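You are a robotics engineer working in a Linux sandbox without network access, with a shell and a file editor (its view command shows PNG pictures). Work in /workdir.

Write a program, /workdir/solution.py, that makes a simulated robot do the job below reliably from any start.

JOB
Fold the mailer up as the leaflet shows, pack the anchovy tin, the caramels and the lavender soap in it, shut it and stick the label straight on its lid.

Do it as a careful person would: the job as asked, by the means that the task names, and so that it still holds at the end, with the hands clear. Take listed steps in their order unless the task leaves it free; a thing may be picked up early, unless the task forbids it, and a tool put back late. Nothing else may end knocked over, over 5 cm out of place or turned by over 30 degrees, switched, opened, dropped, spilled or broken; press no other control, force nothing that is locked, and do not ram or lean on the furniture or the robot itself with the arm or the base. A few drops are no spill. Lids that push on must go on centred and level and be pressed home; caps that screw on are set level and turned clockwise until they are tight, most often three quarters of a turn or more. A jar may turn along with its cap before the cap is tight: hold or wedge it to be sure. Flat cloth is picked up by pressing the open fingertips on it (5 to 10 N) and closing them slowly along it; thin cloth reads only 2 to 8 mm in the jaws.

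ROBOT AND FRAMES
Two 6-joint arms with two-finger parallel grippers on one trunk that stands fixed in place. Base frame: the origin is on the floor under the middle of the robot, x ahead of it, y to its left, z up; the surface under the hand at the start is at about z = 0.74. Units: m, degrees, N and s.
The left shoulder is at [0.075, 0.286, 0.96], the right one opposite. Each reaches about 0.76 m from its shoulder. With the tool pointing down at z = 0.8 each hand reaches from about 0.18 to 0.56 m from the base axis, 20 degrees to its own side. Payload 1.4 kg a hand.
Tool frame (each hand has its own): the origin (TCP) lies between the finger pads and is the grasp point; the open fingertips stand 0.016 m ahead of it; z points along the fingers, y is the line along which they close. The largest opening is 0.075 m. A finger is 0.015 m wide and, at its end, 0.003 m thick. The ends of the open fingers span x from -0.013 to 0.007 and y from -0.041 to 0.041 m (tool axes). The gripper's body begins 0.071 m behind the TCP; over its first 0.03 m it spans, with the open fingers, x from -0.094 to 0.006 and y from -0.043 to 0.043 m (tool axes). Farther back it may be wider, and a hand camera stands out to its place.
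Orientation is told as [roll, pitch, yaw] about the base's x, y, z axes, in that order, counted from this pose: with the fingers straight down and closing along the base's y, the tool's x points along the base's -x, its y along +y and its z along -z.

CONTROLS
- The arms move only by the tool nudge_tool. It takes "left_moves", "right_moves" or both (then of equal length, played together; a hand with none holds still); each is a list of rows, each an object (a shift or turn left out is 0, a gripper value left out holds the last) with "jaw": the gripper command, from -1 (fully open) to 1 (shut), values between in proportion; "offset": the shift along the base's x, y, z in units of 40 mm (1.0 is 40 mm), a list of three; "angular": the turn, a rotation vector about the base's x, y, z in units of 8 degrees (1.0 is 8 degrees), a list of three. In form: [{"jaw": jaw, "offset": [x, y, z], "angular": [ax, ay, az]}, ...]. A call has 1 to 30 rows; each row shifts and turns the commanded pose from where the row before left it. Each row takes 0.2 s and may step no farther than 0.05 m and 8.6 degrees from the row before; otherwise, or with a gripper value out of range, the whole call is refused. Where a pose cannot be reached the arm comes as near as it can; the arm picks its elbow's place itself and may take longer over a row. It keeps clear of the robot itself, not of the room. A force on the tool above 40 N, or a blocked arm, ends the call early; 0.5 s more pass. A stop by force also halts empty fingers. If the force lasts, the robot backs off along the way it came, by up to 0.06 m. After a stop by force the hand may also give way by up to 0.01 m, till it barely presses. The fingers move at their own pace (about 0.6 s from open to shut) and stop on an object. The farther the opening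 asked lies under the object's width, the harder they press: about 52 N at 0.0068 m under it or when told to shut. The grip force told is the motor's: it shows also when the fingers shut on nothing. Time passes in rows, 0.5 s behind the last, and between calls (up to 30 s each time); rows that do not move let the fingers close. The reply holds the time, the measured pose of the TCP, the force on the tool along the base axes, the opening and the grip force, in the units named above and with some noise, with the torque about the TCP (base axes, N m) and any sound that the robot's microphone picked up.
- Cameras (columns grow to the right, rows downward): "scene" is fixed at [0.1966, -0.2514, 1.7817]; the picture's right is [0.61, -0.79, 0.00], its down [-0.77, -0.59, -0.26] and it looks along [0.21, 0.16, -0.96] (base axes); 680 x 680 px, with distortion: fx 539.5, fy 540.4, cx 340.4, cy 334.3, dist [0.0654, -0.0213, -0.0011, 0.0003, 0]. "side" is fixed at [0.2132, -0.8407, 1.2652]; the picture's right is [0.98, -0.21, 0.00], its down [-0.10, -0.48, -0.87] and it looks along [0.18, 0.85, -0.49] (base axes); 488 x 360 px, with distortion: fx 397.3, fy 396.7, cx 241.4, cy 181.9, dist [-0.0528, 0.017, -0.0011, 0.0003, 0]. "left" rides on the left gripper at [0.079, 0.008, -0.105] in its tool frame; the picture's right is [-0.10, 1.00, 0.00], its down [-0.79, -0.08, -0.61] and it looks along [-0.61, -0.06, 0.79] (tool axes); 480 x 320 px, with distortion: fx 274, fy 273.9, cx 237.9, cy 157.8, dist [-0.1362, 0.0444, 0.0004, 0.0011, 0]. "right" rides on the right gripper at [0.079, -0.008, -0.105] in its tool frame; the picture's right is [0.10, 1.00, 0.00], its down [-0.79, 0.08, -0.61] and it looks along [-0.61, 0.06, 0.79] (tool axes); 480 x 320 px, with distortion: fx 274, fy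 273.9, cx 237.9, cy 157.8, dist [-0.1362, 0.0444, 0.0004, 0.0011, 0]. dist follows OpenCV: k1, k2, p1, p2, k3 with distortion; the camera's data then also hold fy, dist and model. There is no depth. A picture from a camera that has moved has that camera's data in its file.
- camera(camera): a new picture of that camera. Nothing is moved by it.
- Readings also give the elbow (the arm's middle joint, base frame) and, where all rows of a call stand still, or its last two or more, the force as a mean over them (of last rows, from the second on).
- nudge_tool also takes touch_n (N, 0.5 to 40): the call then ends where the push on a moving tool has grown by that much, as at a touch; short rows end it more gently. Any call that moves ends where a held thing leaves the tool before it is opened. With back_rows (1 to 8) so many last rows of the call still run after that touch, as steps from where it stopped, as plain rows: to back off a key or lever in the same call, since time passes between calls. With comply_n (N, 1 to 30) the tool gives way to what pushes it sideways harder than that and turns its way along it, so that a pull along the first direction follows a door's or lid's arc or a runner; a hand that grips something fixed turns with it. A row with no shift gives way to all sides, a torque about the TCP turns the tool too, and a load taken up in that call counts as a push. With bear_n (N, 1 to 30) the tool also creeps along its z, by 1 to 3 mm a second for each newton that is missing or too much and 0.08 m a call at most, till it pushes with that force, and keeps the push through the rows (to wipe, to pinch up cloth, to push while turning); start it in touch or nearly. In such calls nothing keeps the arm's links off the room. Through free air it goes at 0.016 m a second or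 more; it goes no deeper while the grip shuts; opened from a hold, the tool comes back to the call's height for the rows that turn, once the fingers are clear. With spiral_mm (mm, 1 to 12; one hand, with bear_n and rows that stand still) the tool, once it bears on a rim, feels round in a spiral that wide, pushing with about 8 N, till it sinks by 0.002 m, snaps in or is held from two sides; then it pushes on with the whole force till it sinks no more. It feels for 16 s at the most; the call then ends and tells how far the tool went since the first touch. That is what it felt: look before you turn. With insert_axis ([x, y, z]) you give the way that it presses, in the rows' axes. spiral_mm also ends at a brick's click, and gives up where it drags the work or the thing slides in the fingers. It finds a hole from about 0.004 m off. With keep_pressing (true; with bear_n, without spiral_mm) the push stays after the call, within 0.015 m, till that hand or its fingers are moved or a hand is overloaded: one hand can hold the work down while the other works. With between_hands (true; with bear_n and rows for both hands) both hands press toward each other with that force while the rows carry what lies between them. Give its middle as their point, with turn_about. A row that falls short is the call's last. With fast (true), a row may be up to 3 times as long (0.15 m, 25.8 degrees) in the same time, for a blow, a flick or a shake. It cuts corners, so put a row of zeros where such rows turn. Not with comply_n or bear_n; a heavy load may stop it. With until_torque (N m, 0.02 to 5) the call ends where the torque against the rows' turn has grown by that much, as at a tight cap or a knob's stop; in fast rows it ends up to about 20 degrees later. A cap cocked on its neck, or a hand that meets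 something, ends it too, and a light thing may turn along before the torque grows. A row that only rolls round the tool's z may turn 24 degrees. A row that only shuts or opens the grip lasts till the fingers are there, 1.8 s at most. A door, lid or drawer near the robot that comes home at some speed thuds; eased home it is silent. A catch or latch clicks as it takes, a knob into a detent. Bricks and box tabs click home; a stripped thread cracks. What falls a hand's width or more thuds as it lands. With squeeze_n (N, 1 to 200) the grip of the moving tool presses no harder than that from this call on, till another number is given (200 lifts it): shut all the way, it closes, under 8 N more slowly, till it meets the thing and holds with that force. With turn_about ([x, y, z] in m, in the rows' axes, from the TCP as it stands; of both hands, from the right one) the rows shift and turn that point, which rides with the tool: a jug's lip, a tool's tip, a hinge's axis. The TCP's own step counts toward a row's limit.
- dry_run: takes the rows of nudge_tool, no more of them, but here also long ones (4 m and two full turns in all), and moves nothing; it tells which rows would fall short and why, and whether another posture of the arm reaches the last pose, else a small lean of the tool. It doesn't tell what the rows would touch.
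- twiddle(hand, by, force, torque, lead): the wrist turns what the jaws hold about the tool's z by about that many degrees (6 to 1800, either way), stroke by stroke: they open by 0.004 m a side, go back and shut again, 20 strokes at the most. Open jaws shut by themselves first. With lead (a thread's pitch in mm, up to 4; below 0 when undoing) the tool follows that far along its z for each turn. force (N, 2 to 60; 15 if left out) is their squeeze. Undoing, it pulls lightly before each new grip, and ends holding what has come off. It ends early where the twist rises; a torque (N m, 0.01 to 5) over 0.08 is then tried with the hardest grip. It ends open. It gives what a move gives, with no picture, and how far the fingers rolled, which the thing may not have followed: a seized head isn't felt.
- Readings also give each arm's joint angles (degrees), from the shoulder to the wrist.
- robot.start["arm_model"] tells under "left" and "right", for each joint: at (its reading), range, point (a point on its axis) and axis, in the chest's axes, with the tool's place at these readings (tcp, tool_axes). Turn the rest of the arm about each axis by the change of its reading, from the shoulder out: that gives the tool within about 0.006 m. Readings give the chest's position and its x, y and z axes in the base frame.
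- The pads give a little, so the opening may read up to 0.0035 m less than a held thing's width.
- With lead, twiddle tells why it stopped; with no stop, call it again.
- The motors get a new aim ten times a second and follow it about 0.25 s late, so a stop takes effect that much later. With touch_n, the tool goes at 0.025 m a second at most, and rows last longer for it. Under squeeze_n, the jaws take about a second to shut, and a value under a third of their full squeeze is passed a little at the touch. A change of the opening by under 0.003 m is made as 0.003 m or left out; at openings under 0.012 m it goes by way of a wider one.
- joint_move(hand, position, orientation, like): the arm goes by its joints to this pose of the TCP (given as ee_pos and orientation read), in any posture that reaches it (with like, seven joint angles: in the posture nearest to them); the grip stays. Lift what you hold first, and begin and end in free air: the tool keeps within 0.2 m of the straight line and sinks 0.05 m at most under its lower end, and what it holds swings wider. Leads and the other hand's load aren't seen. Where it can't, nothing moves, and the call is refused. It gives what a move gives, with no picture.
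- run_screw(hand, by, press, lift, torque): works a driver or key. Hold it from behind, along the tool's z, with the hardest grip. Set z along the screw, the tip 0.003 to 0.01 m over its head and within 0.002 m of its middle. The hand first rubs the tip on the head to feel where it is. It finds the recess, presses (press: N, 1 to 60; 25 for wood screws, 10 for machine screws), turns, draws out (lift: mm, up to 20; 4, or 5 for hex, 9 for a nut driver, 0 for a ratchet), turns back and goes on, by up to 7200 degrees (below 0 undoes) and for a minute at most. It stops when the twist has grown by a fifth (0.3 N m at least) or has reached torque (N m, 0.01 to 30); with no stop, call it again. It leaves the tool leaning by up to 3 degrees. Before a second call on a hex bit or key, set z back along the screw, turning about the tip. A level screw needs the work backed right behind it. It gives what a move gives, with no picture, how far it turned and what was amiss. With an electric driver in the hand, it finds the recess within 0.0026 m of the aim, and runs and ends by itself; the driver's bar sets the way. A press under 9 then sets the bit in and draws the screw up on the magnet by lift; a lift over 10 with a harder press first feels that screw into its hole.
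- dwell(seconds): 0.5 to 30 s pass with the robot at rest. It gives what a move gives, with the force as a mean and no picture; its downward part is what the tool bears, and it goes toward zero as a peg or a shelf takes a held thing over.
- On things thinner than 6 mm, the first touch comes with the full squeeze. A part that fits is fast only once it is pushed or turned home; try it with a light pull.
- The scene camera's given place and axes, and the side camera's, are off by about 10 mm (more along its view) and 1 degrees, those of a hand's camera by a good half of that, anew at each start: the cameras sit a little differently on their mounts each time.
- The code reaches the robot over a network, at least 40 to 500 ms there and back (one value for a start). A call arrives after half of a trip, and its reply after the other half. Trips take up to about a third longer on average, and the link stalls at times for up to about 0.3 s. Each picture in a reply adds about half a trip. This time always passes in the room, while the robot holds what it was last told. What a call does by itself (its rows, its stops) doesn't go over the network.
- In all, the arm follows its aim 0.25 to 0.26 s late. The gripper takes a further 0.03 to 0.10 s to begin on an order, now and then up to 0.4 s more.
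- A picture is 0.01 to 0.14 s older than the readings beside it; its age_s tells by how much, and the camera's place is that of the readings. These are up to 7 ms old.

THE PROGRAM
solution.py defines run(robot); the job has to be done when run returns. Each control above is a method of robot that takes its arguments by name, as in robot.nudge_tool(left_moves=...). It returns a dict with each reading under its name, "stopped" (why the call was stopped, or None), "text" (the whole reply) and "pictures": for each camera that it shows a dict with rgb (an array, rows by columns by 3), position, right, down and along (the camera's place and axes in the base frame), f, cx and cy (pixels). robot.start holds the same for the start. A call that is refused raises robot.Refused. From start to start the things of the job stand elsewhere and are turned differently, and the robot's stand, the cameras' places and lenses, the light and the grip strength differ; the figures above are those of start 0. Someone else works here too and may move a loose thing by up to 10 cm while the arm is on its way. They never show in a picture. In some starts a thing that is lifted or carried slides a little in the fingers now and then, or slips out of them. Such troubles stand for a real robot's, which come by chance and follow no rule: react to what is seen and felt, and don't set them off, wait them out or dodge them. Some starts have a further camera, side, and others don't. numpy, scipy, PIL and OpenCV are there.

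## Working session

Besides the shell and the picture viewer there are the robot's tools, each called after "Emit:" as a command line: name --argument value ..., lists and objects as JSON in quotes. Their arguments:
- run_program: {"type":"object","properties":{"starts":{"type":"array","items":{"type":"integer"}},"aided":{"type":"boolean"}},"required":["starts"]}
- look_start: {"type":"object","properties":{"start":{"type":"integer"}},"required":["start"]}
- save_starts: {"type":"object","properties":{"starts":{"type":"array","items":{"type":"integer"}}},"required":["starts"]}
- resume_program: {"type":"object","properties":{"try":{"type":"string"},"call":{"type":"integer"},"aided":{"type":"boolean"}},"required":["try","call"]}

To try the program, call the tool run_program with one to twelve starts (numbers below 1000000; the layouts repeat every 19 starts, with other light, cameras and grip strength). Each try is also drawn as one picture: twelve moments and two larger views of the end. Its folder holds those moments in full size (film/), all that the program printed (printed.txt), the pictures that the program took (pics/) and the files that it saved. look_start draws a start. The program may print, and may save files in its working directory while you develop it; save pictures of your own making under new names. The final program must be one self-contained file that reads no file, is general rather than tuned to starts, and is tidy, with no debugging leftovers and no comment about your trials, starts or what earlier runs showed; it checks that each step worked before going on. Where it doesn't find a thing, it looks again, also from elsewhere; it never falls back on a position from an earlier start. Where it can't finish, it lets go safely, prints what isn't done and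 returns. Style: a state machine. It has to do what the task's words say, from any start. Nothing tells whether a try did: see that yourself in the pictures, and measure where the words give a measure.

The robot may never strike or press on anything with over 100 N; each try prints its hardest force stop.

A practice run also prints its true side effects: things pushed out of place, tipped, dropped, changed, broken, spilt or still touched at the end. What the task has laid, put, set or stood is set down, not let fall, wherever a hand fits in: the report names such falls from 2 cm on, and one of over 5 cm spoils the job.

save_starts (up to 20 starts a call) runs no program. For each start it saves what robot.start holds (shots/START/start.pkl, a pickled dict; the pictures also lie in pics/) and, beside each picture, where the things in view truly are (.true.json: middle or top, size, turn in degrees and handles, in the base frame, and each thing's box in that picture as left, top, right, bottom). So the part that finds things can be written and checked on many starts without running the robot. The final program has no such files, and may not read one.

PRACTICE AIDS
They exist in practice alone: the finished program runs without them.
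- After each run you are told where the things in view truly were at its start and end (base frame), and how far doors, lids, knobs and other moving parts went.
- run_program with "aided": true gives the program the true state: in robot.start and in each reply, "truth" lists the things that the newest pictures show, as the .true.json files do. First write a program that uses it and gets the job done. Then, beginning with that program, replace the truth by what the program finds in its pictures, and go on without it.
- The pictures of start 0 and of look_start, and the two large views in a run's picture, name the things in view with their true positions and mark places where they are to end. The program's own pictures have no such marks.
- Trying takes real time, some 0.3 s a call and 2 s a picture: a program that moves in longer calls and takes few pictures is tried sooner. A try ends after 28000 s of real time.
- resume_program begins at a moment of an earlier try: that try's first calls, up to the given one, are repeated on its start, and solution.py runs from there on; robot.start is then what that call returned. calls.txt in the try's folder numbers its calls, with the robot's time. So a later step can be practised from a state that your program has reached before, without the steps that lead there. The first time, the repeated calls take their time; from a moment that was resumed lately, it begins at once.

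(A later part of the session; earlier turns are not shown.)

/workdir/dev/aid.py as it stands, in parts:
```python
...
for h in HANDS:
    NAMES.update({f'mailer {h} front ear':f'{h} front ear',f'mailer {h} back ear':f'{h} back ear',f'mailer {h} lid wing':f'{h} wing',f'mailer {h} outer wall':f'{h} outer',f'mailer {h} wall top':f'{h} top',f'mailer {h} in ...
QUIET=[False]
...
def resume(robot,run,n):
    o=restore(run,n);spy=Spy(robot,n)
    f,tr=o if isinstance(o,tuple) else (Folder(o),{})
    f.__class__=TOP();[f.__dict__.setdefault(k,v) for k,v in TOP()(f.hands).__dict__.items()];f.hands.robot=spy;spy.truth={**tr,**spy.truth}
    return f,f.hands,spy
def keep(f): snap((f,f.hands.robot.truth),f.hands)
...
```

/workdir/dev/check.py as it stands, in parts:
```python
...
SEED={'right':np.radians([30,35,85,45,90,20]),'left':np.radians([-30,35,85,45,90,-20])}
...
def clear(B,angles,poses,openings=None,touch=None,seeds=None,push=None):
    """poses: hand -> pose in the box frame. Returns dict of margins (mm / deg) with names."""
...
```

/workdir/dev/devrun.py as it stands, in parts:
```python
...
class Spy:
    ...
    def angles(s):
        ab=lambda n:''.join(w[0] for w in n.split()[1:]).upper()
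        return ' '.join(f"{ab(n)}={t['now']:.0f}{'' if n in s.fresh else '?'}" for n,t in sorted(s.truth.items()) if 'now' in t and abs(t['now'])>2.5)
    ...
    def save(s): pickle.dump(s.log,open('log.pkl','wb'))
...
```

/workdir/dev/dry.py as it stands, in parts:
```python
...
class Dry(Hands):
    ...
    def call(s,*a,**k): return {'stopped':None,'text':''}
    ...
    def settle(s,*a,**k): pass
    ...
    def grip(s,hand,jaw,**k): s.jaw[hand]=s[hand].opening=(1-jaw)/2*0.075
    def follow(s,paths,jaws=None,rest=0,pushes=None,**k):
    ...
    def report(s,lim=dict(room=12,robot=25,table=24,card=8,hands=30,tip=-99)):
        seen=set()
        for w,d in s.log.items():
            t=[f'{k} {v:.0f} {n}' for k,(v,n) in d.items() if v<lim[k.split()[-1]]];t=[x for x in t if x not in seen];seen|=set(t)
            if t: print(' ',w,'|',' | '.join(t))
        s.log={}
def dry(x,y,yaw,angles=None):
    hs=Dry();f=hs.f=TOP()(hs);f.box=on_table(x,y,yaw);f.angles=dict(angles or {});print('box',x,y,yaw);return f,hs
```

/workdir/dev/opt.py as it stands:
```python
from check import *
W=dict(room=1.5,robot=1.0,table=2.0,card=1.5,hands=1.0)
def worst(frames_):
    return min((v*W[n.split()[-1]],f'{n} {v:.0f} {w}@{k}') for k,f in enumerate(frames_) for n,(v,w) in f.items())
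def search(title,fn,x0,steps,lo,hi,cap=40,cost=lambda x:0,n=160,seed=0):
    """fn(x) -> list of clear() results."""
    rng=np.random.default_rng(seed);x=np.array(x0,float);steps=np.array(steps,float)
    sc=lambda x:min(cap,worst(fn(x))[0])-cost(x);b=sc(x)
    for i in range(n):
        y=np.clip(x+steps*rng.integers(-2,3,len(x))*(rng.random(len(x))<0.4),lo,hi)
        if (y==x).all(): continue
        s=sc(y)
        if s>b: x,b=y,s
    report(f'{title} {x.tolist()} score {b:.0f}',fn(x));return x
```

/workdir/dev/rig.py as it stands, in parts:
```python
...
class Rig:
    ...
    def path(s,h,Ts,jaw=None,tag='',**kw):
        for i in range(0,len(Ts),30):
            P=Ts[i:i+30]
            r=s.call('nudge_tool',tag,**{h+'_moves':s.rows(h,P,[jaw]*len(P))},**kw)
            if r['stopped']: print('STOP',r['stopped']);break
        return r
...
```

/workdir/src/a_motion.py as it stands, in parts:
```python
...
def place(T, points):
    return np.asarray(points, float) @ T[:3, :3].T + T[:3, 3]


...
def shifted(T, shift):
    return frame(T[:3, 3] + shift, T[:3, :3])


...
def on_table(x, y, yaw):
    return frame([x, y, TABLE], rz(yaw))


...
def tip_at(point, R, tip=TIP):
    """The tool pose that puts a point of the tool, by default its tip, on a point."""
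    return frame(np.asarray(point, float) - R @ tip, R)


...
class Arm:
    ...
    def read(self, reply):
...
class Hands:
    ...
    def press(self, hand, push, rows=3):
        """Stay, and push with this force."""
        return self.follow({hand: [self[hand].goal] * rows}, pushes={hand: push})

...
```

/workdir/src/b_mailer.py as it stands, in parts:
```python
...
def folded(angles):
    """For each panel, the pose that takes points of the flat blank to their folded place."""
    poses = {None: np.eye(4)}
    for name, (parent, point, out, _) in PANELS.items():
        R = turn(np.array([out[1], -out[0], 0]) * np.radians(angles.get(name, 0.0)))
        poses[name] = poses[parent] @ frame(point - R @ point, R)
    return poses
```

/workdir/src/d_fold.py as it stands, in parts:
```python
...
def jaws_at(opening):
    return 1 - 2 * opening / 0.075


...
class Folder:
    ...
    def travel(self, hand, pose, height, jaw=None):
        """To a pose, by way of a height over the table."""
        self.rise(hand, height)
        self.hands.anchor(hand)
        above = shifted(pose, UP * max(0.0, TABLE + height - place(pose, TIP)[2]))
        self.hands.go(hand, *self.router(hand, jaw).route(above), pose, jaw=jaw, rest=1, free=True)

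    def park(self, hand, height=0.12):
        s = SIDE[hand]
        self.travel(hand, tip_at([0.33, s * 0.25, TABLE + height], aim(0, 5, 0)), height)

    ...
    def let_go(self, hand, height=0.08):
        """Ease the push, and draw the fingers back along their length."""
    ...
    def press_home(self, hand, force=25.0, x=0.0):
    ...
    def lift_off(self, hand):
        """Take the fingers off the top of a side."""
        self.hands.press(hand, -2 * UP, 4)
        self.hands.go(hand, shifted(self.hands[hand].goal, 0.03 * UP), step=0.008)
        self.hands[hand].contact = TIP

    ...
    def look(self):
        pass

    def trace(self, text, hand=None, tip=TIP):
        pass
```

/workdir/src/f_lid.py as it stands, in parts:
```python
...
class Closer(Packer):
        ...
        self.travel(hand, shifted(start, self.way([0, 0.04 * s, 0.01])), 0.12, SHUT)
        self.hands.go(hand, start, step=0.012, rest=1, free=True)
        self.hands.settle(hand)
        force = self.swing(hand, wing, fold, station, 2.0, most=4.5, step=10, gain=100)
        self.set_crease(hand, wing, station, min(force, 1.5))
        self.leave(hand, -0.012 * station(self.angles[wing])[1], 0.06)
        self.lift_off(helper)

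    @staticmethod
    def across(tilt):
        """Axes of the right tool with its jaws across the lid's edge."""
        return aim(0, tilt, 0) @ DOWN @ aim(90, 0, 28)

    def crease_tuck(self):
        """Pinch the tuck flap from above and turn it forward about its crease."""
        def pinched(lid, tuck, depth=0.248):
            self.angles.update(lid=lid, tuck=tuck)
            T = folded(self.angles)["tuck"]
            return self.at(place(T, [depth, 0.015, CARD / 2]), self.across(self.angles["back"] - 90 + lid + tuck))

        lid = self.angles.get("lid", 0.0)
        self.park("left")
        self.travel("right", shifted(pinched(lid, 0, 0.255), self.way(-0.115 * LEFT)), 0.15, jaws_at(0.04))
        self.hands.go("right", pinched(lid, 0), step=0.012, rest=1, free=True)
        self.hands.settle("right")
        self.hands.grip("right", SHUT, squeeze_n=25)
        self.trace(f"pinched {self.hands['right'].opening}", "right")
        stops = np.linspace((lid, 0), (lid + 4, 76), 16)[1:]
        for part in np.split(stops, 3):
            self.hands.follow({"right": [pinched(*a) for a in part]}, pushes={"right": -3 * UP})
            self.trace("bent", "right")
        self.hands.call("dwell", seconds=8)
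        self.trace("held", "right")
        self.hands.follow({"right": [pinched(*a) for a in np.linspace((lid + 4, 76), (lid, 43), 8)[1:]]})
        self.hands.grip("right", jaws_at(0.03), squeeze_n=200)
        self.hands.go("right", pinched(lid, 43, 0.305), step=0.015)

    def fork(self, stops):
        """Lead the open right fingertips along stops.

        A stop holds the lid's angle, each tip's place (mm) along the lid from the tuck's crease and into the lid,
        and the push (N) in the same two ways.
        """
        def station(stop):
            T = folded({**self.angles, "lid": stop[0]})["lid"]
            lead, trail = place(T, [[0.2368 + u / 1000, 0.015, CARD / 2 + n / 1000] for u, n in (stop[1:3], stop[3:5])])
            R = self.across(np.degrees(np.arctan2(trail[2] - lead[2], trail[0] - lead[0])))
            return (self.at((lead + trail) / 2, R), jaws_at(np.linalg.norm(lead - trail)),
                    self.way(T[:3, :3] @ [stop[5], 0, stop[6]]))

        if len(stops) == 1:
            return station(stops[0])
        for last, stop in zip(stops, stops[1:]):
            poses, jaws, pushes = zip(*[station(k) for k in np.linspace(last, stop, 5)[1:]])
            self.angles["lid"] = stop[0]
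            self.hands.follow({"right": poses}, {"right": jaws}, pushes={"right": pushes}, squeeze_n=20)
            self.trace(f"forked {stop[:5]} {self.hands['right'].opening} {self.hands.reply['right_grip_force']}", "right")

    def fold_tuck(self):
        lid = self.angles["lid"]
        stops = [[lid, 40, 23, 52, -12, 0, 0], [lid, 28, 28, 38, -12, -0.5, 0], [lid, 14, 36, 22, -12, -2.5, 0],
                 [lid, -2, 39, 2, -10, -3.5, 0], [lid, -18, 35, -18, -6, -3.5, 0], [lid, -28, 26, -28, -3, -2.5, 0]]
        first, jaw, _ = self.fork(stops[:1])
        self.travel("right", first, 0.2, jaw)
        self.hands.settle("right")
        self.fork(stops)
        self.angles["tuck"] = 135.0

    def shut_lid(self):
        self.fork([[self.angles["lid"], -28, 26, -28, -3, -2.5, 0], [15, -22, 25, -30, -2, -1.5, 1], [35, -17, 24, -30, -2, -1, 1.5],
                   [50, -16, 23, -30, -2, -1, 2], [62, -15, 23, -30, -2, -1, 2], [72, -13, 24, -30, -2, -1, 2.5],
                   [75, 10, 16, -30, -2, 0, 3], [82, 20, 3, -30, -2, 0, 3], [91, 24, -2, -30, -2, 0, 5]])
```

```bash
cd /workdir; python3 - <<'E'
p='src/f_lid.py';s=open(p).read()
i=s.index('    def fork(self, stops):')
s=s[:i]+'''    def fork(self, stops):
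        """Lead the open right fingertips along stops, one on the tuck flap and one behind the lid.

        A stop holds the angles of the lid and the flap; how far (mm) from their crease the one tip lies on the flap,
        and the other down the lid and off it; and the push (N) down the lid and into it.
        """
        def station(stop):
            panels = folded({**self.angles, "lid": stop[0], "tuck": stop[1]})
            lead = place(panels["tuck"], [0.2368 + stop[2] / 1000, 0.015, 0])
            trail = place(panels["lid"], [0.2368 - stop[3] / 1000, 0.015, -stop[4] / 1000])
            R = self.across(np.degrees(np.arctan2(trail[2] - lead[2], trail[0] - lead[0])))
            return (self.at((lead + trail) / 2, R), jaws_at(np.linalg.norm(lead - trail)),
                    self.way(panels["lid"][:3, :3] @ [-stop[5], 0, stop[6]]))

        if len(stops) == 1:
            return station(stops[0])
        for last, stop in zip(stops, stops[1:]):
            poses, jaws, pushes = zip(*[station(k) for k in np.linspace(last, stop, 5)[1:]])
            self.angles.update(lid=stop[0], tuck=stop[1])
            self.hands.follow({"right": poses}, {"right": jaws}, pushes={"right": pushes}, squeeze_n=20)
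            self.trace(f"forked {stop[:5]} {self.hands['right'].opening} {self.hands.reply['right_grip_force']}", "right")

    def fold_tuck(self):
        stops = [[0, 30, 46, -42, 16, 0, 0], [5, 46, 46, -30, 16, 2.5, 0], [11, 56, 46, -22, 16, 4, 0], [13, 75, 45, -6, 15, 3.6, 0],
                 [13, 95, 44, 10, 11, 3.4, 0], [13, 115, 43, 25, 4, 3, 0], [12, 135, 42, 36, 0, 2.5, 0], [12, 154, 42, 40, 0, 1.5, 0]]
        first, jaw, _ = self.fork(stops[:1])
        self.travel("right", first, 0.23, jaw)
        self.hands.settle("right")
        self.fork(stops)
        self.hands.call("dwell", seconds=8)
        self.trace("held", "right")

    def shut_lid(self):
        self.fork([[12, 154, 42, 40, 0, 1.5, 0], [22, 130, 33, 33, 0, 1.5, 1], [35, 124, 29, 30, 0, 1.5, 1.5],
                   [48, 122, 27, 30, 0, 1.5, 1.5], [61, 121, 26, 30, 0, 1.5, 1.8], [72, 119, 25, 30, 0, 1.5, 2],
                   [75, 70, 20, 30, 0, 0, 2.5], [83, 15, 20, 28, 0, 0, 3], [91, -8, 22, 24, 0, 0, 5]])
'''
open(p,'w').write(s)
E
cat > dev/t17.py <<'E'
from dry import *
A={'front':89,'back':89,**{f'{h} {e}':90 for h in HANDS for e in('front ear','back ear','outer','top','inner','wing')}}
for pose in ((0.387,-0.011,-7),(0.378,0,4),(0.38,0.1,0)):
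    f,hs=dry(*pose,A)
    f.crease_tuck();f.fold_tuck();hs.report();f.shut_lid();hs.report()
E
cd dev; python3 t17.py; cd ..
cat > solution.py <<'E'
import sys; sys.path.insert(0,'/workdir/dev')
from aid import *
def run(robot):
    QUIET[0]=True
    f,hs,spy=resume(robot,61,705)
    try:
        f.fold_tuck();f.look();keep(f)
        f.shut_lid();f.look();keep(f)
        hs.press('right',-12*UP);f.look()
        f.let_go('right',0.05);f.park('right');f.look();keep(f)
    except Trouble as e: print('TROUBLE',e)
    finally: spy.save()
E
```

```text
box 0.387 -0.011 -7
  crease_tuck:49 | r card -7 finger/tuck
  fold_tuck:85/fork | r card 3 finger/lid
  shut_lid:90/fork | r card -2 finger/tuck
box 0.378 0 4
  crease_tuck:49 | r card -7 finger/tuck
  fold_tuck:83/travel | r room 12 j3
  fold_tuck:85/fork | r card 3 finger/lid
  shut_lid:90/fork | r card -2 finger/tuck
box 0.38 0.1 0Traceback (most recent call last):
  File "/workdir/dev/t17.py", line 5, in <module>
    f.crease_tuck();f.fold_tuck();hs.report();f.shut_lid();hs.report()
                    ~~~~~~~~~~~^^
  File "/workdir/src/f_lid.py", line 83, in fold_tuck
    self.travel("right", first, 0.23, jaw)
    ~~~~~~~~~~~^^^^^^^^^^^^^^^^^^^^^^^^^^^
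  File "/workdir/src/d_fold.py", line 72, in travel
    self.hands.go(hand, *self.router(hand, jaw).route(above), pose, jaw=jaw, rest=1, free=True)
                         ~~~~~~~~~~~~~~~~~~~~~~~~~~~~^^^^^^^
  File "/workdir/src/c_room.py", line 108, in route
    raise Trouble(f"the {self.arm.name} hand has no room at {np.round(goal[:3, 3], 3)}")
sol.Trouble: the right hand has no room at [0.4 0.1 1. ]
```

Emit:
resume_program --try "runs/061_start5" --call 705 --aided true

```text
start 5: the program ran to its end; ended at 1281 s after 39 calls; force stops 0; side effects: none; picture: runs/062_start5/film.png
truly, at the start (base frame, m): mailer middle [0.387, -0.059, 0.741], turned -102.0 degrees; anchovy tin middle [0.393, 0.273, 0.749], turned -74.0 degrees; mailer inside top [0.391, -0.06, 0.743], turned -102.0 degrees; caramels middle [0.613, 0.199, 0.749], turned 107.0 degrees; lavender soap middle [0.326, -0.37, 0.749], turned 77.0 degrees; label middle [0.448, -0.416, 0.815], turned -95.0 degrees; mailer left front ear middle [0.326, 0.078, 0.741], turned to -0.0 degrees (shut 90.0, open 0.0); mailer front wall middle [0.299, -0.04, 0.741], turned to 0.0 degrees (shut 90.0, open 0.0); mailer left outer wall middle [0.415, 0.068, 0.741], turned to -0.0 degrees (shut 90.0, open 0.0); mailer right front ear middle [0.274, -0.159, 0.741], turned to -0.0 degrees (shut 90.0, open 0.0); mailer left wall top middle [0.422, 0.102, 0.741], turned to 0.0 degrees (shut 90.0, open 0.0); mailer right outer wall middle [0.359, -0.186, 0.741], turned to -0.0 degrees (shut 90.0, open 0.0); mailer right wall top middle [0.352, -0.22, 0.741], turned to 0.0 degrees (shut 90.0, open 0.0); mailer left inner wall middle [0.429, 0.135, 0.741], turned to 0.0 degrees (shut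 90.0, open 0.0); mailer right inner wall middle [0.345, -0.254, 0.741], turned to 0.0 degrees (shut 90.0, open 0.0); mailer right back ear middle [0.448, -0.197, 0.741], turned to 0.0 degrees (shut 90.0, open 0.0)
truly, at the end (base frame, m): mailer middle [0.38, -0.005, 0.741], turned -98.0 degrees; anchovy tin middle [0.39, 0.048, 0.752], turned -9.0 degrees; mailer inside top [0.384, -0.006, 0.743], turned -98.0 degrees; caramels middle [0.377, -0.063, 0.752], turned 174.0 degrees; lavender soap middle [0.375, -0.012, 0.752], turned 173.0 degrees; label middle [0.448, -0.416, 0.815], turned -95.0 degrees; mailer right wall top middle [0.367, -0.099, 0.804], turned to 92.3 degrees (shut 90.0, open 0.0); mailer right lid wing middle [0.363, -0.09, 0.804], turned to 91.7 degrees (shut 90.0, open 0.0); mailer right outer wall middle [0.366, -0.103, 0.773], turned to 89.6 degrees (shut 90.0, open 0.0); mailer left wall top middle [0.394, 0.089, 0.804], turned to 93.0 degrees (shut 90.0, open 0.0); mailer left lid wing middle [0.388, 0.081, 0.804], turned to 91.1 degrees (shut 90.0, open 0.0); mailer left outer wall middle [0.394, 0.093, 0.773], turned to 89.6 degrees (shut 90.0, open 0.0); label feeder middle [0.484, -0.419, 0.777], turned -95.0 degrees; mailer tuck flap middle [0.328, 0.002, 0.818], turned to 103.5 degrees (shut 90.0, open 0.0); mailer lid middle [0.384, -0.006, 0.825], turned to 67.8 degrees (shut 90.0, open 0.0); mailer front wall middle [0.321, 0.003, 0.773], turned to 89.2 degrees (shut 90.0, open 0.0)
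truly, parts that move: mailer left front ear turns from 90 (shut) to 0 (open) degrees: -0 at the start, -0 to -0 on the way, -0 at the end; mailer front wall turns from 90 (shut) to 0 (open) degrees: 0 at the start, 0 to 89.5 on the way, 89.2 at the end; mailer left outer wall turns from 90 (shut) to 0 (open) degrees: -0 at the start, -0 to 90.4 on the way, 89.6 at the end; mailer right front ear turns from 90 (shut) to 0 (open) degrees: -0 at the start, -0 to -0 on the way, -0 at the end; mailer left wall top turns from 90 (shut) to 0 (open) degrees: 0 at the start, 0 to 93.5 on the way, 93 at the end; mailer right outer wall turns from 90 (shut) to 0 (open) degrees: -0 at the start, -0 to 90.4 on the way, 89.6 at the end; mailer right wall top turns from 90 (shut) to 0 (open) degrees: 0 at the start, 0 to 93.3 on the way, 92.3 at the end; mailer left inner wall turns from 90 (shut) to 0 (open) degrees: 0 at the start, 0 to 86.4 on the way, 86.4 at the end
32 0.1 r [ 27.8  13.7 195.2] miss [-5.4  1.3  3.9] felt [-0.3 -0.2 -2.6] | L=14 TF=52 | 
[714] forked [13, 75, 45, -6, 15] 0.0592 0.0 r [ 22.   13.4 184.2] miss [-4.3  1.6 -1.7] felt [ 0.4  0.6 -4.1] | L=17 TF=67 | 
[715] forked [13, 95, 44, 10, 11] 0.0562 0.4 r [ 15.9  13.8 168.7] miss [ 3.1  1.2 -2.1] felt [ 1.4  0.5 -4.2] | L=20 TF=85 | 
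[716] forked [13, 115, 43, 25, 4] 0.0456 0.8 r [ 16.1  14.4 155.6] miss [ 4.9  0.6 -3.7] felt [ 1.6  0.5 -4.4] | TF=110 | 387 -9 741 y-8 t0
[717] forked [12, 135, 42, 36, 0] 0.0332 1.5 r [ 21.4  16.3 144.6] miss [ 5.9 -1.3 -2.6] felt [ 1.6  0.1 -3.2] | L=15 TF=131 | 
[718] forked [12, 154, 42, 40, 0] 0.0196 1.8 r [ 33.5  16.3 144.6] miss [ 0.5 -1.3 -7.6] felt [ 1.2  1.  -4.4] | L=10 TF=153 | 
[721] held r [ 34.8  16.2 144.6] miss [-0.8 -1.2 -7.6] felt [ 0.8  0.8 -3.5] | BW=90 | 
[723] see  | BW=90 FW=90 LBE=89 LFE=90 LIW=86 LLW=91 LOW=90 LWT=93 L=10 RBE=90 RFE=90 RIW=87 RLW=92 ROW=90 RWT=92 TF=153 | 
--- snapshot at call 723
[724] forked [22, 130, 33, 33, 0] 0.0294 2.7 r [ 21.1  17.1 141.6] miss [-7.8 -2.1 -0.4] felt [-1.8 -0.8  1.2] | BW=91 L=13 TF=140 | 384 -9 741 y-7 t0
[725] forked [35, 124, 29, 30, 0] 0.0292 2.0 r [  1.6  17.  135.7] miss [-6.2 -2.  -2.9] felt [-0.6  0.5 -3.2] | L=22 | 375 -7 741 y-7 t0
[726] forked [48, 122, 27, 30, 0] 0.0292 2.7 r [ -9.4  16.9 126.9] miss [-9.2 -1.9 -9. ] felt [-0.5  0.8 -4.2] | L=31 | 
[727] forked [61, 121, 26, 30, 0] 0.0294 2.2 r [-22.1  17.1 111.2] miss [ -6.8  -2.1 -11.5] felt [ 1.5  1.8 -6.9] | L=45 | 
[728] forked [72, 119, 25, 30, 0] 0.0294 2.2 r [-32.9  16.7  86.1] miss [-1.6 -1.7 -3.3] felt [ 2.5  1.4 -5.3] | L=65 TF=139 | 376 -7 741 y-7 t0
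[729] forked [75, 70, 20, 30, 0] 0.0432 3.1 r [-34.3  20.3  87.9] miss [-9.8 -5.3 -5.5] felt [-1.9  0.  -3.8] | L=66 TF=116 | 381 -5 741 y-8 t0
[730] forked [83, 15, 20, 28, 0] 0.0464 0.9 r [-40.6  20.2  78.6] miss [-10.8  -5.2  -2.7] felt [-2.4 -1.5  0.1] | L=79 TF=99 | 
[731] forked [91, -8, 22, 24, 0] 0.0462 0.8 r [-42.4  20.2  66.8] miss [-12.6  -5.2  -2.2] felt [-1.9 -1.2 -2.2] | FW=89 L=89 TF=92 | 380 -5 741 y-8 t0
[733] see  | BW=91 FW=89 LBE=89 LFE=90 LIW=86 LLW=91 LOW=90 LWT=93 L=89 RBE=90 RFE=90 RIW=87 RLW=92 ROW=90 RWT=92 TF=92 | 
--- snapshot at call 733
[736] see  | BW=91 FW=89 LBE=89 LFE=90 LIW=86 LLW=91 LOW=90 LWT=93 L=90 RBE=90 RFE=90 RIW=87 RLW=92 ROW=90 RWT=92 TF=91 | 
[744] see  | BW=91 FW=89 LBE=89 LFE=90 LIW=86 LLW=91 LOW=90 LWT=93 L=68 RBE=90 RFE=90 RIW=87 RLW=92 ROW=90 RWT=92 TF=104 | 
--- snapshot at call 744
```

```bash
cd /workdir; python3 - <<'E'
p='src/f_lid.py';s=open(p).read()
i=s.index('    def fold_tuck(self):')
s=s[:i]+'''    def shut_lid(self, tuck=118.0):
        """Bend the flap no farther and no longer than it takes to get it in: its spring holds the lid shut."""
        stops = [[0, 28, 37, -34, 16, 0, 0], [5, 46, 35, -23, 16, 3, 0], [12, 56, 34, -17, 16, 5, 0], [15, 75, 34, -3, 14, 5, 0],
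                 [16, 95, 34, 12, 8, 4.5, 0], [19, 107, 34, 22, 0, 4, 0.8], [32, 109, 34, 24, 0, 4, 2.2], [46, 111, 34, 26, 0, 3, 2.4],
                 [56, tuck, 34, 27, 0, 2.5, 2.4], [69, tuck, 33, 27, 0, 2, 2.6], [73, 75, 27, 26, 0, 0.5, 3],
                 [81, 25, 22, 25, 0, 0, 3.5], [91, -8, 22, 24, 0, 0, 7]]
        first, jaw, _ = self.fork(stops[:1])
        self.travel("right", first, 0.215, jaw)
        self.hands.settle("right")
        self.fork(stops)
        self.hands.call("dwell", seconds=15)
        self.trace("held", "right")
'''
open(p,'w').write(s)
E
cat > dev/t17.py <<'E'
from dry import *
A={'front':89,'back':89,**{f'{h} {e}':90 for h in HANDS for e in('front ear','back ear','outer','top','inner','wing')}}
for pose in ((0.387,-0.011,-7),(0.378,0,4),(0.38,0.06,0)):
    f,hs=dry(*pose,A)
    f.crease_tuck();hs.report();f.shut_lid();hs.report()
E
cd dev; python3 t17.py; cd ..
cat > solution.py <<'E'
import sys; sys.path.insert(0,'/workdir/dev')
from aid import *
def run(robot):
    QUIET[0]=True
    f,hs,spy=resume(robot,61,705)
    try:
        f.shut_lid();f.look();keep(f)
        f.let_go('right',0.05);f.park('right');f.look();hs.call('dwell',seconds=30);f.look();keep(f)
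    except Trouble as e: print('TROUBLE',e)
    finally: spy.save()
E
```

```text
box 0.387 -0.011 -7
  crease_tuck:49 | r card -7 finger/tuck
box 0.378 0 4
  crease_tuck:49 | r card -7 finger/tuck
box 0.38 0.06 0
  crease_tuck:43 | r room -5 j3
  crease_tuck:49 | r card -7 finger/tuckTraceback (most recent call last):
  File "/workdir/dev/t17.py", line 5, in <module>
    f.crease_tuck();hs.report();f.shut_lid();hs.report()
                                ~~~~~~~~~~^^
  File "/workdir/src/f_lid.py", line 86, in shut_lid
    self.travel("right", first, 0.215, jaw)
    ~~~~~~~~~~~^^^^^^^^^^^^^^^^^^^^^^^^^^^^
  File "/workdir/src/d_fold.py", line 72, in travel
    self.hands.go(hand, *self.router(hand, jaw).route(above), pose, jaw=jaw, rest=1, free=True)
                         ~~~~~~~~~~~~~~~~~~~~~~~~~~~~^^^^^^^
  File "/workdir/src/c_room.py", line 108, in route
    raise Trouble(f"the {self.arm.name} hand has no room at {np.round(goal[:3, 3], 3)}")
sol.Trouble: the right hand has no room at [0.4 0.1 1. ]
```

Emit:
resume_program --try "runs/061_start5" --call 705 --aided true

```text
start 5: the program ran to its end; ended at 1310 s after 32 calls; force stops 0; side effects: none; picture: runs/063_start5/film.png
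truly, at the start (base frame, m): mailer middle [0.387, -0.059, 0.741], turned -102.0 degrees; anchovy tin middle [0.393, 0.273, 0.749], turned -74.0 degrees; mailer inside top [0.391, -0.06, 0.743], turned -102.0 degrees; caramels middle [0.613, 0.199, 0.749], turned 107.0 degrees; lavender soap middle [0.326, -0.37, 0.749], turned 77.0 degrees; label middle [0.448, -0.416, 0.815], turned -95.0 degrees; mailer left front ear middle [0.326, 0.078, 0.741], turned to -0.0 degrees (shut 90.0, open 0.0); mailer front wall middle [0.299, -0.04, 0.741], turned to 0.0 degrees (shut 90.0, open 0.0); mailer left outer wall middle [0.415, 0.068, 0.741], turned to -0.0 degrees (shut 90.0, open 0.0); mailer right front ear middle [0.274, -0.159, 0.741], turned to -0.0 degrees (shut 90.0, open 0.0); mailer left wall top middle [0.422, 0.102, 0.741], turned to 0.0 degrees (shut 90.0, open 0.0); mailer right outer wall middle [0.359, -0.186, 0.741], turned to -0.0 degrees (shut 90.0, open 0.0); mailer right wall top middle [0.352, -0.22, 0.741], turned to 0.0 degrees (shut 90.0, open 0.0); mailer left inner wall middle [0.429, 0.135, 0.741], turned to 0.0 degrees (shut 90.0, open 0.0); mailer right inner wall middle [0.345, -0.254, 0.741], turned to 0.0 degrees (shut 90.0, open 0.0); mailer right back ear middle [0.448, -0.197, 0.741], turned to 0.0 degrees (shut 90.0, open 0.0)
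truly, at the end (base frame, m): mailer middle [0.405, -0.013, 0.741], turned -99.0 degrees; anchovy tin middle [0.414, 0.04, 0.752], turned -9.0 degrees; mailer inside top [0.409, -0.013, 0.743], turned -99.0 degrees; caramels middle [0.4, -0.07, 0.752], turned 173.0 degrees; lavender soap middle [0.398, -0.019, 0.752], turned 172.0 degrees; label middle [0.448, -0.416, 0.815], turned -95.0 degrees; mailer right wall top middle [0.39, -0.107, 0.804], turned to 92.2 degrees (shut 90.0, open 0.0); mailer right lid wing middle [0.388, -0.097, 0.818], turned to 91.7 degrees (shut 90.0, open 0.0); mailer right outer wall middle [0.39, -0.11, 0.773], turned to 89.6 degrees (shut 90.0, open 0.0); mailer left wall top middle [0.419, 0.081, 0.804], turned to 93.0 degrees (shut 90.0, open 0.0); mailer left lid wing middle [0.414, 0.073, 0.818], turned to 91.1 degrees (shut 90.0, open 0.0); mailer left outer wall middle [0.42, 0.085, 0.773], turned to 89.6 degrees (shut 90.0, open 0.0); mailer left inner wall middle [0.419, 0.078, 0.773], turned to 86.4 degrees (shut 90.0, open 0.0); mailer tuck flap middle [0.34, -0.003, 0.869], turned to 33.4 degrees (shut 90.0, open 0.0); label feeder middle [0.484, -0.419, 0.777], turned -95.0 degrees; mailer lid middle [0.415, -0.014, 0.837], turned to 54.8 degrees (shut 90.0, open 0.0)
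truly, parts that move: mailer left front ear turns from 90 (shut) to 0 (open) degrees: -0 at the start, -0 to 89.5 on the way, 89.5 at the end; mailer front wall turns from 90 (shut) to 0 (open) degrees: 0 at the start, 0 to 91.2 on the way, 90.9 at the end; mailer left outer wall turns from 90 (shut) to 0 (open) degrees: -0 at the start, -0 to 89.6 on the way, 89.6 at the end; mailer right front ear turns from 90 (shut) to 0 (open) degrees: -0 at the start, -0 to -0 on the way, -0 at the end; mailer left wall top turns from 90 (shut) to 0 (open) degrees: 0 at the start, 0 to 93 on the way, 93 at the end; mailer right outer wall turns from 90 (shut) to 0 (open) degrees: -0 at the start, -0 to 89.6 on the way, 89.6 at the end; mailer right wall top turns from 90 (shut) to 0 (open) degrees: 0 at the start, 0 to 92.3 on the way, 92.2 at the end; mailer left inner wall turns from 90 (shut) to 0 (open) degrees: 0 at the start, 0 to 86.4 on the way, 86.4 at the end
[710] forked [5, 46, 35, -23, 16] 0.0402 0.2 r [ 47.1  14.2 197.3] miss [-3.9  0.8  5.2] felt [-0.4 -0.1 -1.8] | BW=91 FW=89 LBE=90 LFE=90 LIW=86 LLW=91 LOW=90 LWT=93 L=7 RBE=90 RFE=90 RIW=87 RLW=92 ROW=90 RWT=92 TF=44 | 387 -10 741 y-8 t0
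[711] forked [12, 56, 34, -17, 16] 0.0432 0.1 r [ 33.9  12.6 189.9] miss [-7.8  2.4  3.9] felt [-0.2  0.2 -3.7] | FW=90 L=15 TF=46 | 
[712] forked [15, 75, 34, -3, 14] 0.0492 0.3 r [ 19.3  12.2 176.2] miss [-0.2  2.8  3.2] felt [ 1.3  0.3 -4.9] | L=24 TF=60 | 
[713] forked [16, 95, 34, 12, 8] 0.0436 0.8 r [  6.1  13.2 164.2] miss [11.1  1.8  0.6] felt [ 3.   0.5 -5.3] | L=31 TF=61 | 387 -9 741 y-8 t0
[714] forked [19, 107, 34, 22, 0] 0.0372 1.5 r [ -5.1  14.2 151.5] miss [16.6  0.8  1.8] felt [ 2.9 -0.  -4.9] | L=38 TF=60 | 391 -9 741 y-8 t0
[715] forked [32, 109, 34, 24, 0] 0.0372 1.0 r [-25.9  12.4 128.8] miss [19.6  2.6 10.3] felt [ 3.  -0.4 -3.7] | L=55 TF=53 | 391 -9 742 y-8 t0
[716] forked [46, 111, 34, 26, 0] 0.037 0.6 r [-32.1  14.2 110.7] miss [11.   0.8  9.5] felt [ 1.5 -0.9 -1.1] | L=67 TF=48 | 398 -10 741 y-9 t0
[717] forked [56, 118.0, 34, 27, 0] 0.034 0.7 r [-38.7  13.5  90.7] miss [11.6  1.5 14. ] felt [ 1.3 -1.2  0.6] | L=77 | 399 -10 741 y-9 t0
[718] forked [69, 118.0, 33, 27, 0] 0.034 0.0 r [-41.3  12.1  70.7] miss [ 7.3  2.9 14.2] felt [ 1.3 -0.4 -0.6] | L=86 TF=46 | 403 -12 741 y-9 t0
[719] forked [73, 75, 27, 26, 0] 0.044 0.7 r [-45.7  13.9  78.2] miss [-0.1  1.1  5.5] felt [-0.4  0.4 -4.2] | L=78 TF=44 | 405 -12 741 y-9 t0
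[720] forked [81, 25, 22, 25, 0] 0.0472 0.4 r [-50.6  13.6  72.3] miss [-2.1  1.4  6.5] felt [-1.7 -1.1  1.1] | L=86 TF=41 | 
[721] forked [91, -8, 22, 24, 0] 0.0468 0.0 r [-51.7  13.   71.1] miss [-2.9  2.  -5.7] felt [ 0.2  1.8 -8.1] | L=87 TF=30 | 
[724] held r [-51.6  13.2  70.5] miss [-3.   1.8 -5.1] felt [ 0.4  2.1 -9.3] | FW=91 | 
[726] see  | BW=91 FW=91 LBE=90 LFE=90 LIW=86 LLW=91 LOW=90 LWT=93 L=87 RBE=90 RFE=90 RIW=87 RLW=92 ROW=90 RWT=92 TF=30 | 
--- snapshot at call 726
[734] see  | BW=91 FW=91 LBE=90 LFE=90 LIW=86 LLW=91 LOW=90 LWT=93 L=59 RBE=90 RFE=90 RIW=87 RLW=92 ROW=90 RWT=92 TF=33 | 405 -13 741 y-9 t0
[737] see  | BW=91 FW=91 LBE=90 LFE=90 LIW=86 LLW=91 LOW=90 LWT=93 L=59 RBE=90 RFE=90 RIW=87 RLW=92 ROW=90 RWT=92 TF=33 | 
--- snapshot at call 737
```

```bash
cd /workdir; head -8 runs/063_start5/printed.txt | cut -c1-200
```

```text
[710] forked [5, 46, 35, -23, 16] 0.0402 0.2 r [ 47.1  14.2 197.3] miss [-3.9  0.8  5.2] felt [-0.4 -0.1 -1.8] | BW=91 FW=89 LBE=90 LFE=90 LIW=86 LLW=91 LOW=90 LWT=93 L=7 RBE=90 RFE=90 RIW=87 RLW=92 R
[711] forked [12, 56, 34, -17, 16] 0.0432 0.1 r [ 33.9  12.6 189.9] miss [-7.8  2.4  3.9] felt [-0.2  0.2 -3.7] | FW=90 L=15 TF=46 | 
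[712] forked [15, 75, 34, -3, 14] 0.0492 0.3 r [ 19.3  12.2 176.2] miss [-0.2  2.8  3.2] felt [ 1.3  0.3 -4.9] | L=24 TF=60 | 
[713] forked [16, 95, 34, 12, 8] 0.0436 0.8 r [  6.1  13.2 164.2] miss [11.1  1.8  0.6] felt [ 3.   0.5 -5.3] | L=31 TF=61 | 387 -9 741 y-8 t0
[714] forked [19, 107, 34, 22, 0] 0.0372 1.5 r [ -5.1  14.2 151.5] miss [16.6  0.8  1.8] felt [ 2.9 -0.  -4.9] | L=38 TF=60 | 391 -9 741 y-8 t0
[715] forked [32, 109, 34, 24, 0] 0.0372 1.0 r [-25.9  12.4 128.8] miss [19.6  2.6 10.3] felt [ 3.  -0.4 -3.7] | L=55 TF=53 | 391 -9 742 y-8 t0
[716] forked [46, 111, 34, 26, 0] 0.037 0.6 r [-32.1  14.2 110.7] miss [11.   0.8  9.5] felt [ 1.5 -0.9 -1.1] | L=67 TF=48 | 398 -10 741 y-9 t0
[717] forked [56, 118.0, 34, 27, 0] 0.034 0.7 r [-38.7  13.5  90.7] miss [11.6  1.5 14. ] felt [ 1.3 -1.2  0.6] | L=77 | 399 -10 741 y-9 t0
```

```bash
cd /workdir/dev; cat > o_tuck2.py <<'E'
from opt import *
A={'front':89,'back':89,**{f'{h} {e}':90 for h in HANDS for e in('front ear','back ear','outer','top','inner','wing')}}
for bx,by,byaw in ((0.38,0,0),(0.38,-0.04,0),(0.42,0,0),(0.42,-0.04,0),(0.40,0,15),(0.40,0,-15)):
  B=on_table(bx,by,byaw)
  for beta in (28,45):
    for lid in (0,-20):
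        seeds=dict(SEED);o=[]
        for th in (0,20,40,60,70,80,90,100,110):
            l=lid*min(1,th/60);ang={**A,'lid':l,'tuck':th-l}
            T=folded(ang)['tuck'];R=aim(0,th,0)@DOWN@aim(90,0,beta)
            P=tip_at(place(T,[0.248,0.015,CARD/2]),R)
            c=clear(B,ang,{'right':P},touch={'right':['tuck']},seeds=seeds)
            o.append('%d:%s'%(th,'/'.join('%.0f'%min(99,c[k][0]) for k in c if k.split()[1] in('room','robot')))+c['r room'][1][1:].join('()'))
        print(bx,by,byaw,'b',beta,'lid',lid,' '.join(o))
E
python3 o_tuck2.py
```

```text
0.38 0 0 b 28 lid 0 0:23/99(3) 20:53/99(3) 40:62/99(5) 60:45/99(2) 70:39/78(2) 80:20/29(3) 90:-1/-11(3) 100:-19/-10(3) 110:-32/4(3)
0.38 0 0 b 28 lid -20 0:23/99(3) 20:52/99(3) 40:60/99(5) 60:50/99(5) 70:41/83(3) 80:21/40(3) 90:2/16(3) 100:-14/23(3) 110:-27/37(3)
0.38 0 0 b 45 lid 0 0:45/99(3) 20:61/99(4) 40:52/99(2) 60:37/99(2) 70:30/65(3) 80:12/26(3) 90:-5/-3(3) 100:-20/-1(3) 110:-32/10(3)
0.38 0 0 b 45 lid -20 0:45/99(3) 20:60/99(4) 40:56/99(5) 60:44/99(2) 70:31/76(3) 80:14/43(3) 90:-2/27(3) 100:-16/32(3) 110:-26/44(3)
0.38 -0.04 0 b 28 lid 0 0:25/99(3) 20:55/99(3) 40:56/99(2) 60:38/99(2) 70:32/75(2) 80:16/26(3) 90:-6/-16(3) 100:-25/-15(3) 110:-39/-2(3)
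0.38 -0.04 0 b 28 lid -20 0:25/99(3) 20:54/99(3) 40:57/99(5) 60:44/99(2) 70:38/79(2) 80:17/36(3) 90:-3/11(3) 100:-20/17(3) 110:-33/32(3)
0.38 -0.04 0 b 45 lid 0 0:42/99(3) 20:58/99(4) 40:47/99(2) 60:31/86(2) 70:26/63(2) 80:8/22(3) 90:-11/-9(3) 100:-26/-8(3) 110:-38/4(3)
0.38 -0.04 0 b 45 lid -20 0:42/99(3) 20:57/99(4) 40:52/99(2) 60:38/99(2) 70:29/72(3) 80:11/38(3) 90:-6/21(3) 100:-21/27(3) 110:-32/39(3)
0.42 0 0 b 28 lid 0 0:0/99(3) 20:49/99(3) 40:59/99(5) 60:50/99(5) 70:43/90(3) 80:23/46(3) 90:4/19(3) 100:-13/24(3) 110:-26/37(3)
0.42 0 0 b 28 lid -20 0:0/99(3) 20:46/99(3) 40:57/99(5) 60:48/99(5) 70:42/99(5) 80:25/67(3) 90:7/50(3) 100:-9/57(3) 110:-21/72(3)
0.42 0 0 b 45 lid 0 0:35/99(3) 20:59/99(4) 40:56/99(5) 60:44/99(2) 70:33/83(3) 80:16/48(3) 90:-0/29(3) 100:-14/33(3) 110:-25/45(3)
0.42 0 0 b 45 lid -20 0:35/99(3) 20:59/99(4) 40:54/99(5) 60:45/99(5) 70:35/99(3) 80:19/73(3) 90:4/62(3) 100:-9/68(3) 110:-20/81(3)
0.42 -0.04 0 b 28 lid 0 0:16/99(3) 20:51/99(3) 40:56/99(5) 60:45/99(2) 70:38/86(2) 80:19/42(3) 90:-1/13(3) 100:-19/18(3) 110:-32/32(3)
0.42 -0.04 0 b 28 lid -20 0:16/99(3) 20:50/99(3) 40:54/99(5) 60:46/99(5) 70:41/99(3) 80:21/62(3) 90:2/45(3) 100:-14/52(3) 110:-26/67(3)
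0.42 -0.04 0 b 45 lid 0 0:35/99(3) 20:56/99(4) 40:52/99(5) 60:39/99(2) 70:31/79(3) 80:13/44(3) 90:-5/23(3) 100:-19/27(3) 110:-31/40(3)
0.42 -0.04 0 b 45 lid -20 0:35/99(3) 20:56/99(4) 40:51/99(5) 60:43/99(5) 70:33/97(3) 80:16/69(3) 90:-0/57(3) 100:-14/63(3) 110:-25/76(3)
0.4 0 15 b 28 lid 0 0:-90() 20:46/99(3) 40:48/99(5) 60:42/99(5) 70:38/83(5) 80:18/38(3) 90:-1/8(3) 100:-18/12(3) 110:-31/26(3)
0.4 0 15 b 28 lid -20 0:-90() 20:45/99(3) 40:47/99(5) 60:41/99(5) 70:37/95(5) 80:21/57(3) 90:3/39(3) 100:-13/46(3) 110:-25/61(3)
0.4 0 15 b 45 lid 0 0:20/99(3) 20:47/99(5) 40:45/99(5) 60:39/99(5) 70:34/85(3) 80:15/49(3) 90:-2/30(3) 100:-17/34(3) 110:-29/47(3)
0.4 0 15 b 45 lid -20 0:20/99(3) 20:47/99(5) 40:44/99(5) 60:38/99(5) 70:35/99(5) 80:19/75(3) 90:3/63(3) 100:-11/70(3) 110:-22/83(3)
0.4 0 -15 b 28 lid 0 0:29/99(3) 20:54/99(3) 40:70/99(2) 60:54/99(2) 70:49/90(2) 80:28/41(3) 90:6/5(3) 100:-13/9(3) 110:-28/23(3)
0.4 0 -15 b 28 lid -20 0:29/99(3) 20:53/99(3) 40:70/99(5) 60:58/99(5) 70:48/96(3) 80:27/54(3) 90:7/32(3) 100:-10/39(3) 110:-24/55(3)
0.4 0 -15 b 45 lid 0 0:56/99(3) 20:70/99(2) 40:54/99(2) 60:42/99(2) 70:33/69(3) 80:16/30(3) 90:-1/4(3) 100:-16/6(3) 110:-27/16(3)
0.4 0 -15 b 45 lid -20 0:56/99(3) 20:71/99(4) 40:57/99(2) 60:46/99(2) 70:33/78(3) 80:17/47(3) 90:1/31(3) 100:-13/36(3) 110:-24/47(3)
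```

```bash
cd /workdir; python3 - <<'E'
p='src/f_lid.py';s=open(p).read()
i=s.index('    @staticmethod');j=s.index('    def fork(self, stops):');k=s.index('    def shut_lid(')
s=s[:i]+'''    @staticmethod
    def across(tilt, lean=30.0):
        """Axes of the right tool with its jaws across the lid's edge."""
        return aim(0, tilt, 0) @ DOWN @ aim(90, 0, lean)

    def crease_tuck(self):
        """Pinch the tuck flap and turn it forward about its crease, while the lid is bent back."""
        def pinched(lid, tuck, depth=0.25):
            self.angles.update(lid=lid, tuck=tuck)
            T = folded(self.angles)["tuck"]
            return self.at(place(T, [depth, 0.0, CARD / 2]), self.across(self.angles["back"] - 90 + lid + tuck, 34))

        def bend(*stops):
            for last, stop in zip(stops, stops[1:]):
                marks = np.linspace(last, stop, 7)[1:]
                self.hands.follow({"right": [pinched(*m[:2]) for m in marks]}, pushes={"right": [self.way(m[2] * AHEAD) for m in marks]})
                self.trace(f"bent {stop}", "right")

        lid = self.angles.get("lid", 0.0)
        self.press_home("left", 20, -0.015)
        self.travel("right", shifted(pinched(lid, 0, 0.257), self.way(-0.1 * LEFT)), 0.15, jaws_at(0.04))
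        self.hands.go("right", pinched(lid, 0), step=0.012, rest=1, free=True)
        self.hands.settle("right")
        self.hands.grip("right", SHUT, squeeze_n=30)
        self.trace(f"pinched {self.hands['right'].opening}", "right")
        bend((lid, 0, 0), (-3, 28, 2.2), (-10, 66, 3.0), (-22, 105, 3.4))
        self.hands.call("dwell", seconds=8)
        self.trace("held", "right")
        bend((-22, 105, 3.4), (-8, 78, 1.2), (2, 58, -0.5))
        self.hands.grip("right", jaws_at(0.03), squeeze_n=200)
        self.hands.go("right", pinched(0, 58, 0.305), step=0.015)
        self.lift_off("left")

'''+s[j:k]+'''    def shut_lid(self, tuck=118.0):
        """Bend the flap no farther than it takes to get it in: its spring holds the lid shut."""
        stops = [[0, 44, 38, -26, 16, 0, 0], [2, 63, 36, -14, 16, 1.5, 0], [6, 80, 35, -2, 14, 3.3, -0.3], [9, 96, 34, 12, 7, 4.5, -0.5],
                 [12, 108, 34, 22, 0, 4.5, -0.3], [30, 110, 34, 24, 0, 4, 2.0], [45, 112, 34, 26, 0, 3, 2.2],
                 [56, tuck, 34, 27, 0, 2.5, 2.2], [69, tuck, 33, 27, 0, 2, 2.4], [73, 75, 27, 26, 0, 0.5, 3],
                 [81, 25, 22, 25, 0, 0, 3.5], [91, -8, 22, 24, 0, 0, 7]]
        first, jaw, _ = self.fork(stops[:1])
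        self.travel("right", first, 0.205, jaw)
        self.hands.settle("right")
        self.fork(stops)
        self.hands.call("dwell", seconds=15)
        self.trace("held", "right")
'''
open(p,'w').write(s)
E
cat > dev/t17.py <<'E'
from dry import *
A={'front':89,'back':89,**{f'{h} {e}':90 for h in HANDS for e in('front ear','back ear','outer','top','inner','wing')}}
for pose in ((0.38,-0.011,-7),(0.378,0,4),(0.39,0.02,-5)):
    f,hs=dry(*pose,A)
    f.crease_tuck();hs.report();f.park('left');f.shut_lid();hs.report()
E
cd dev; python3 t17.py; cd ..; grep -n snapshot runs/061_start5/printed.txt
```

```text
box 0.38 -0.011 -7
  crease_tuck:53/bend | r card -7 finger/tuck
  crease_tuck:56/bend | r card -12 finger/tuck
  shut_lid:90/travel | r room 7 j3
box 0.378 0 4
  crease_tuck:53/bend | r card -7 finger/tuck
  crease_tuck:56/bend | r card -12 finger/tuck
  shut_lid:90/travel | r room 11 j3
box 0.39 0.02 -5
  crease_tuck:53/bend | r card -7 finger/tuck
  crease_tuck:56/bend | r card -12 finger/tuck
13:--- snapshot at call 683
20:--- snapshot at call 705
27:--- snapshot at call 718
37:--- snapshot at call 729
```

```bash
cd /workdir; cat > solution.py <<'E'
import sys; sys.path.insert(0,'/workdir/dev')
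from aid import *
def run(robot):
    QUIET[0]=True
    f,hs,spy=resume(robot,61,683)
    try:
        f.crease_tuck();f.park('left');f.look();keep(f)
        f.shut_lid();f.look();keep(f)
        f.let_go('right',0.05);f.park('right');f.look();hs.call('dwell',seconds=30);f.look();keep(f)
    except Trouble as e: print('TROUBLE',e)
    finally: spy.save()
E
```

```text
(no output)
```

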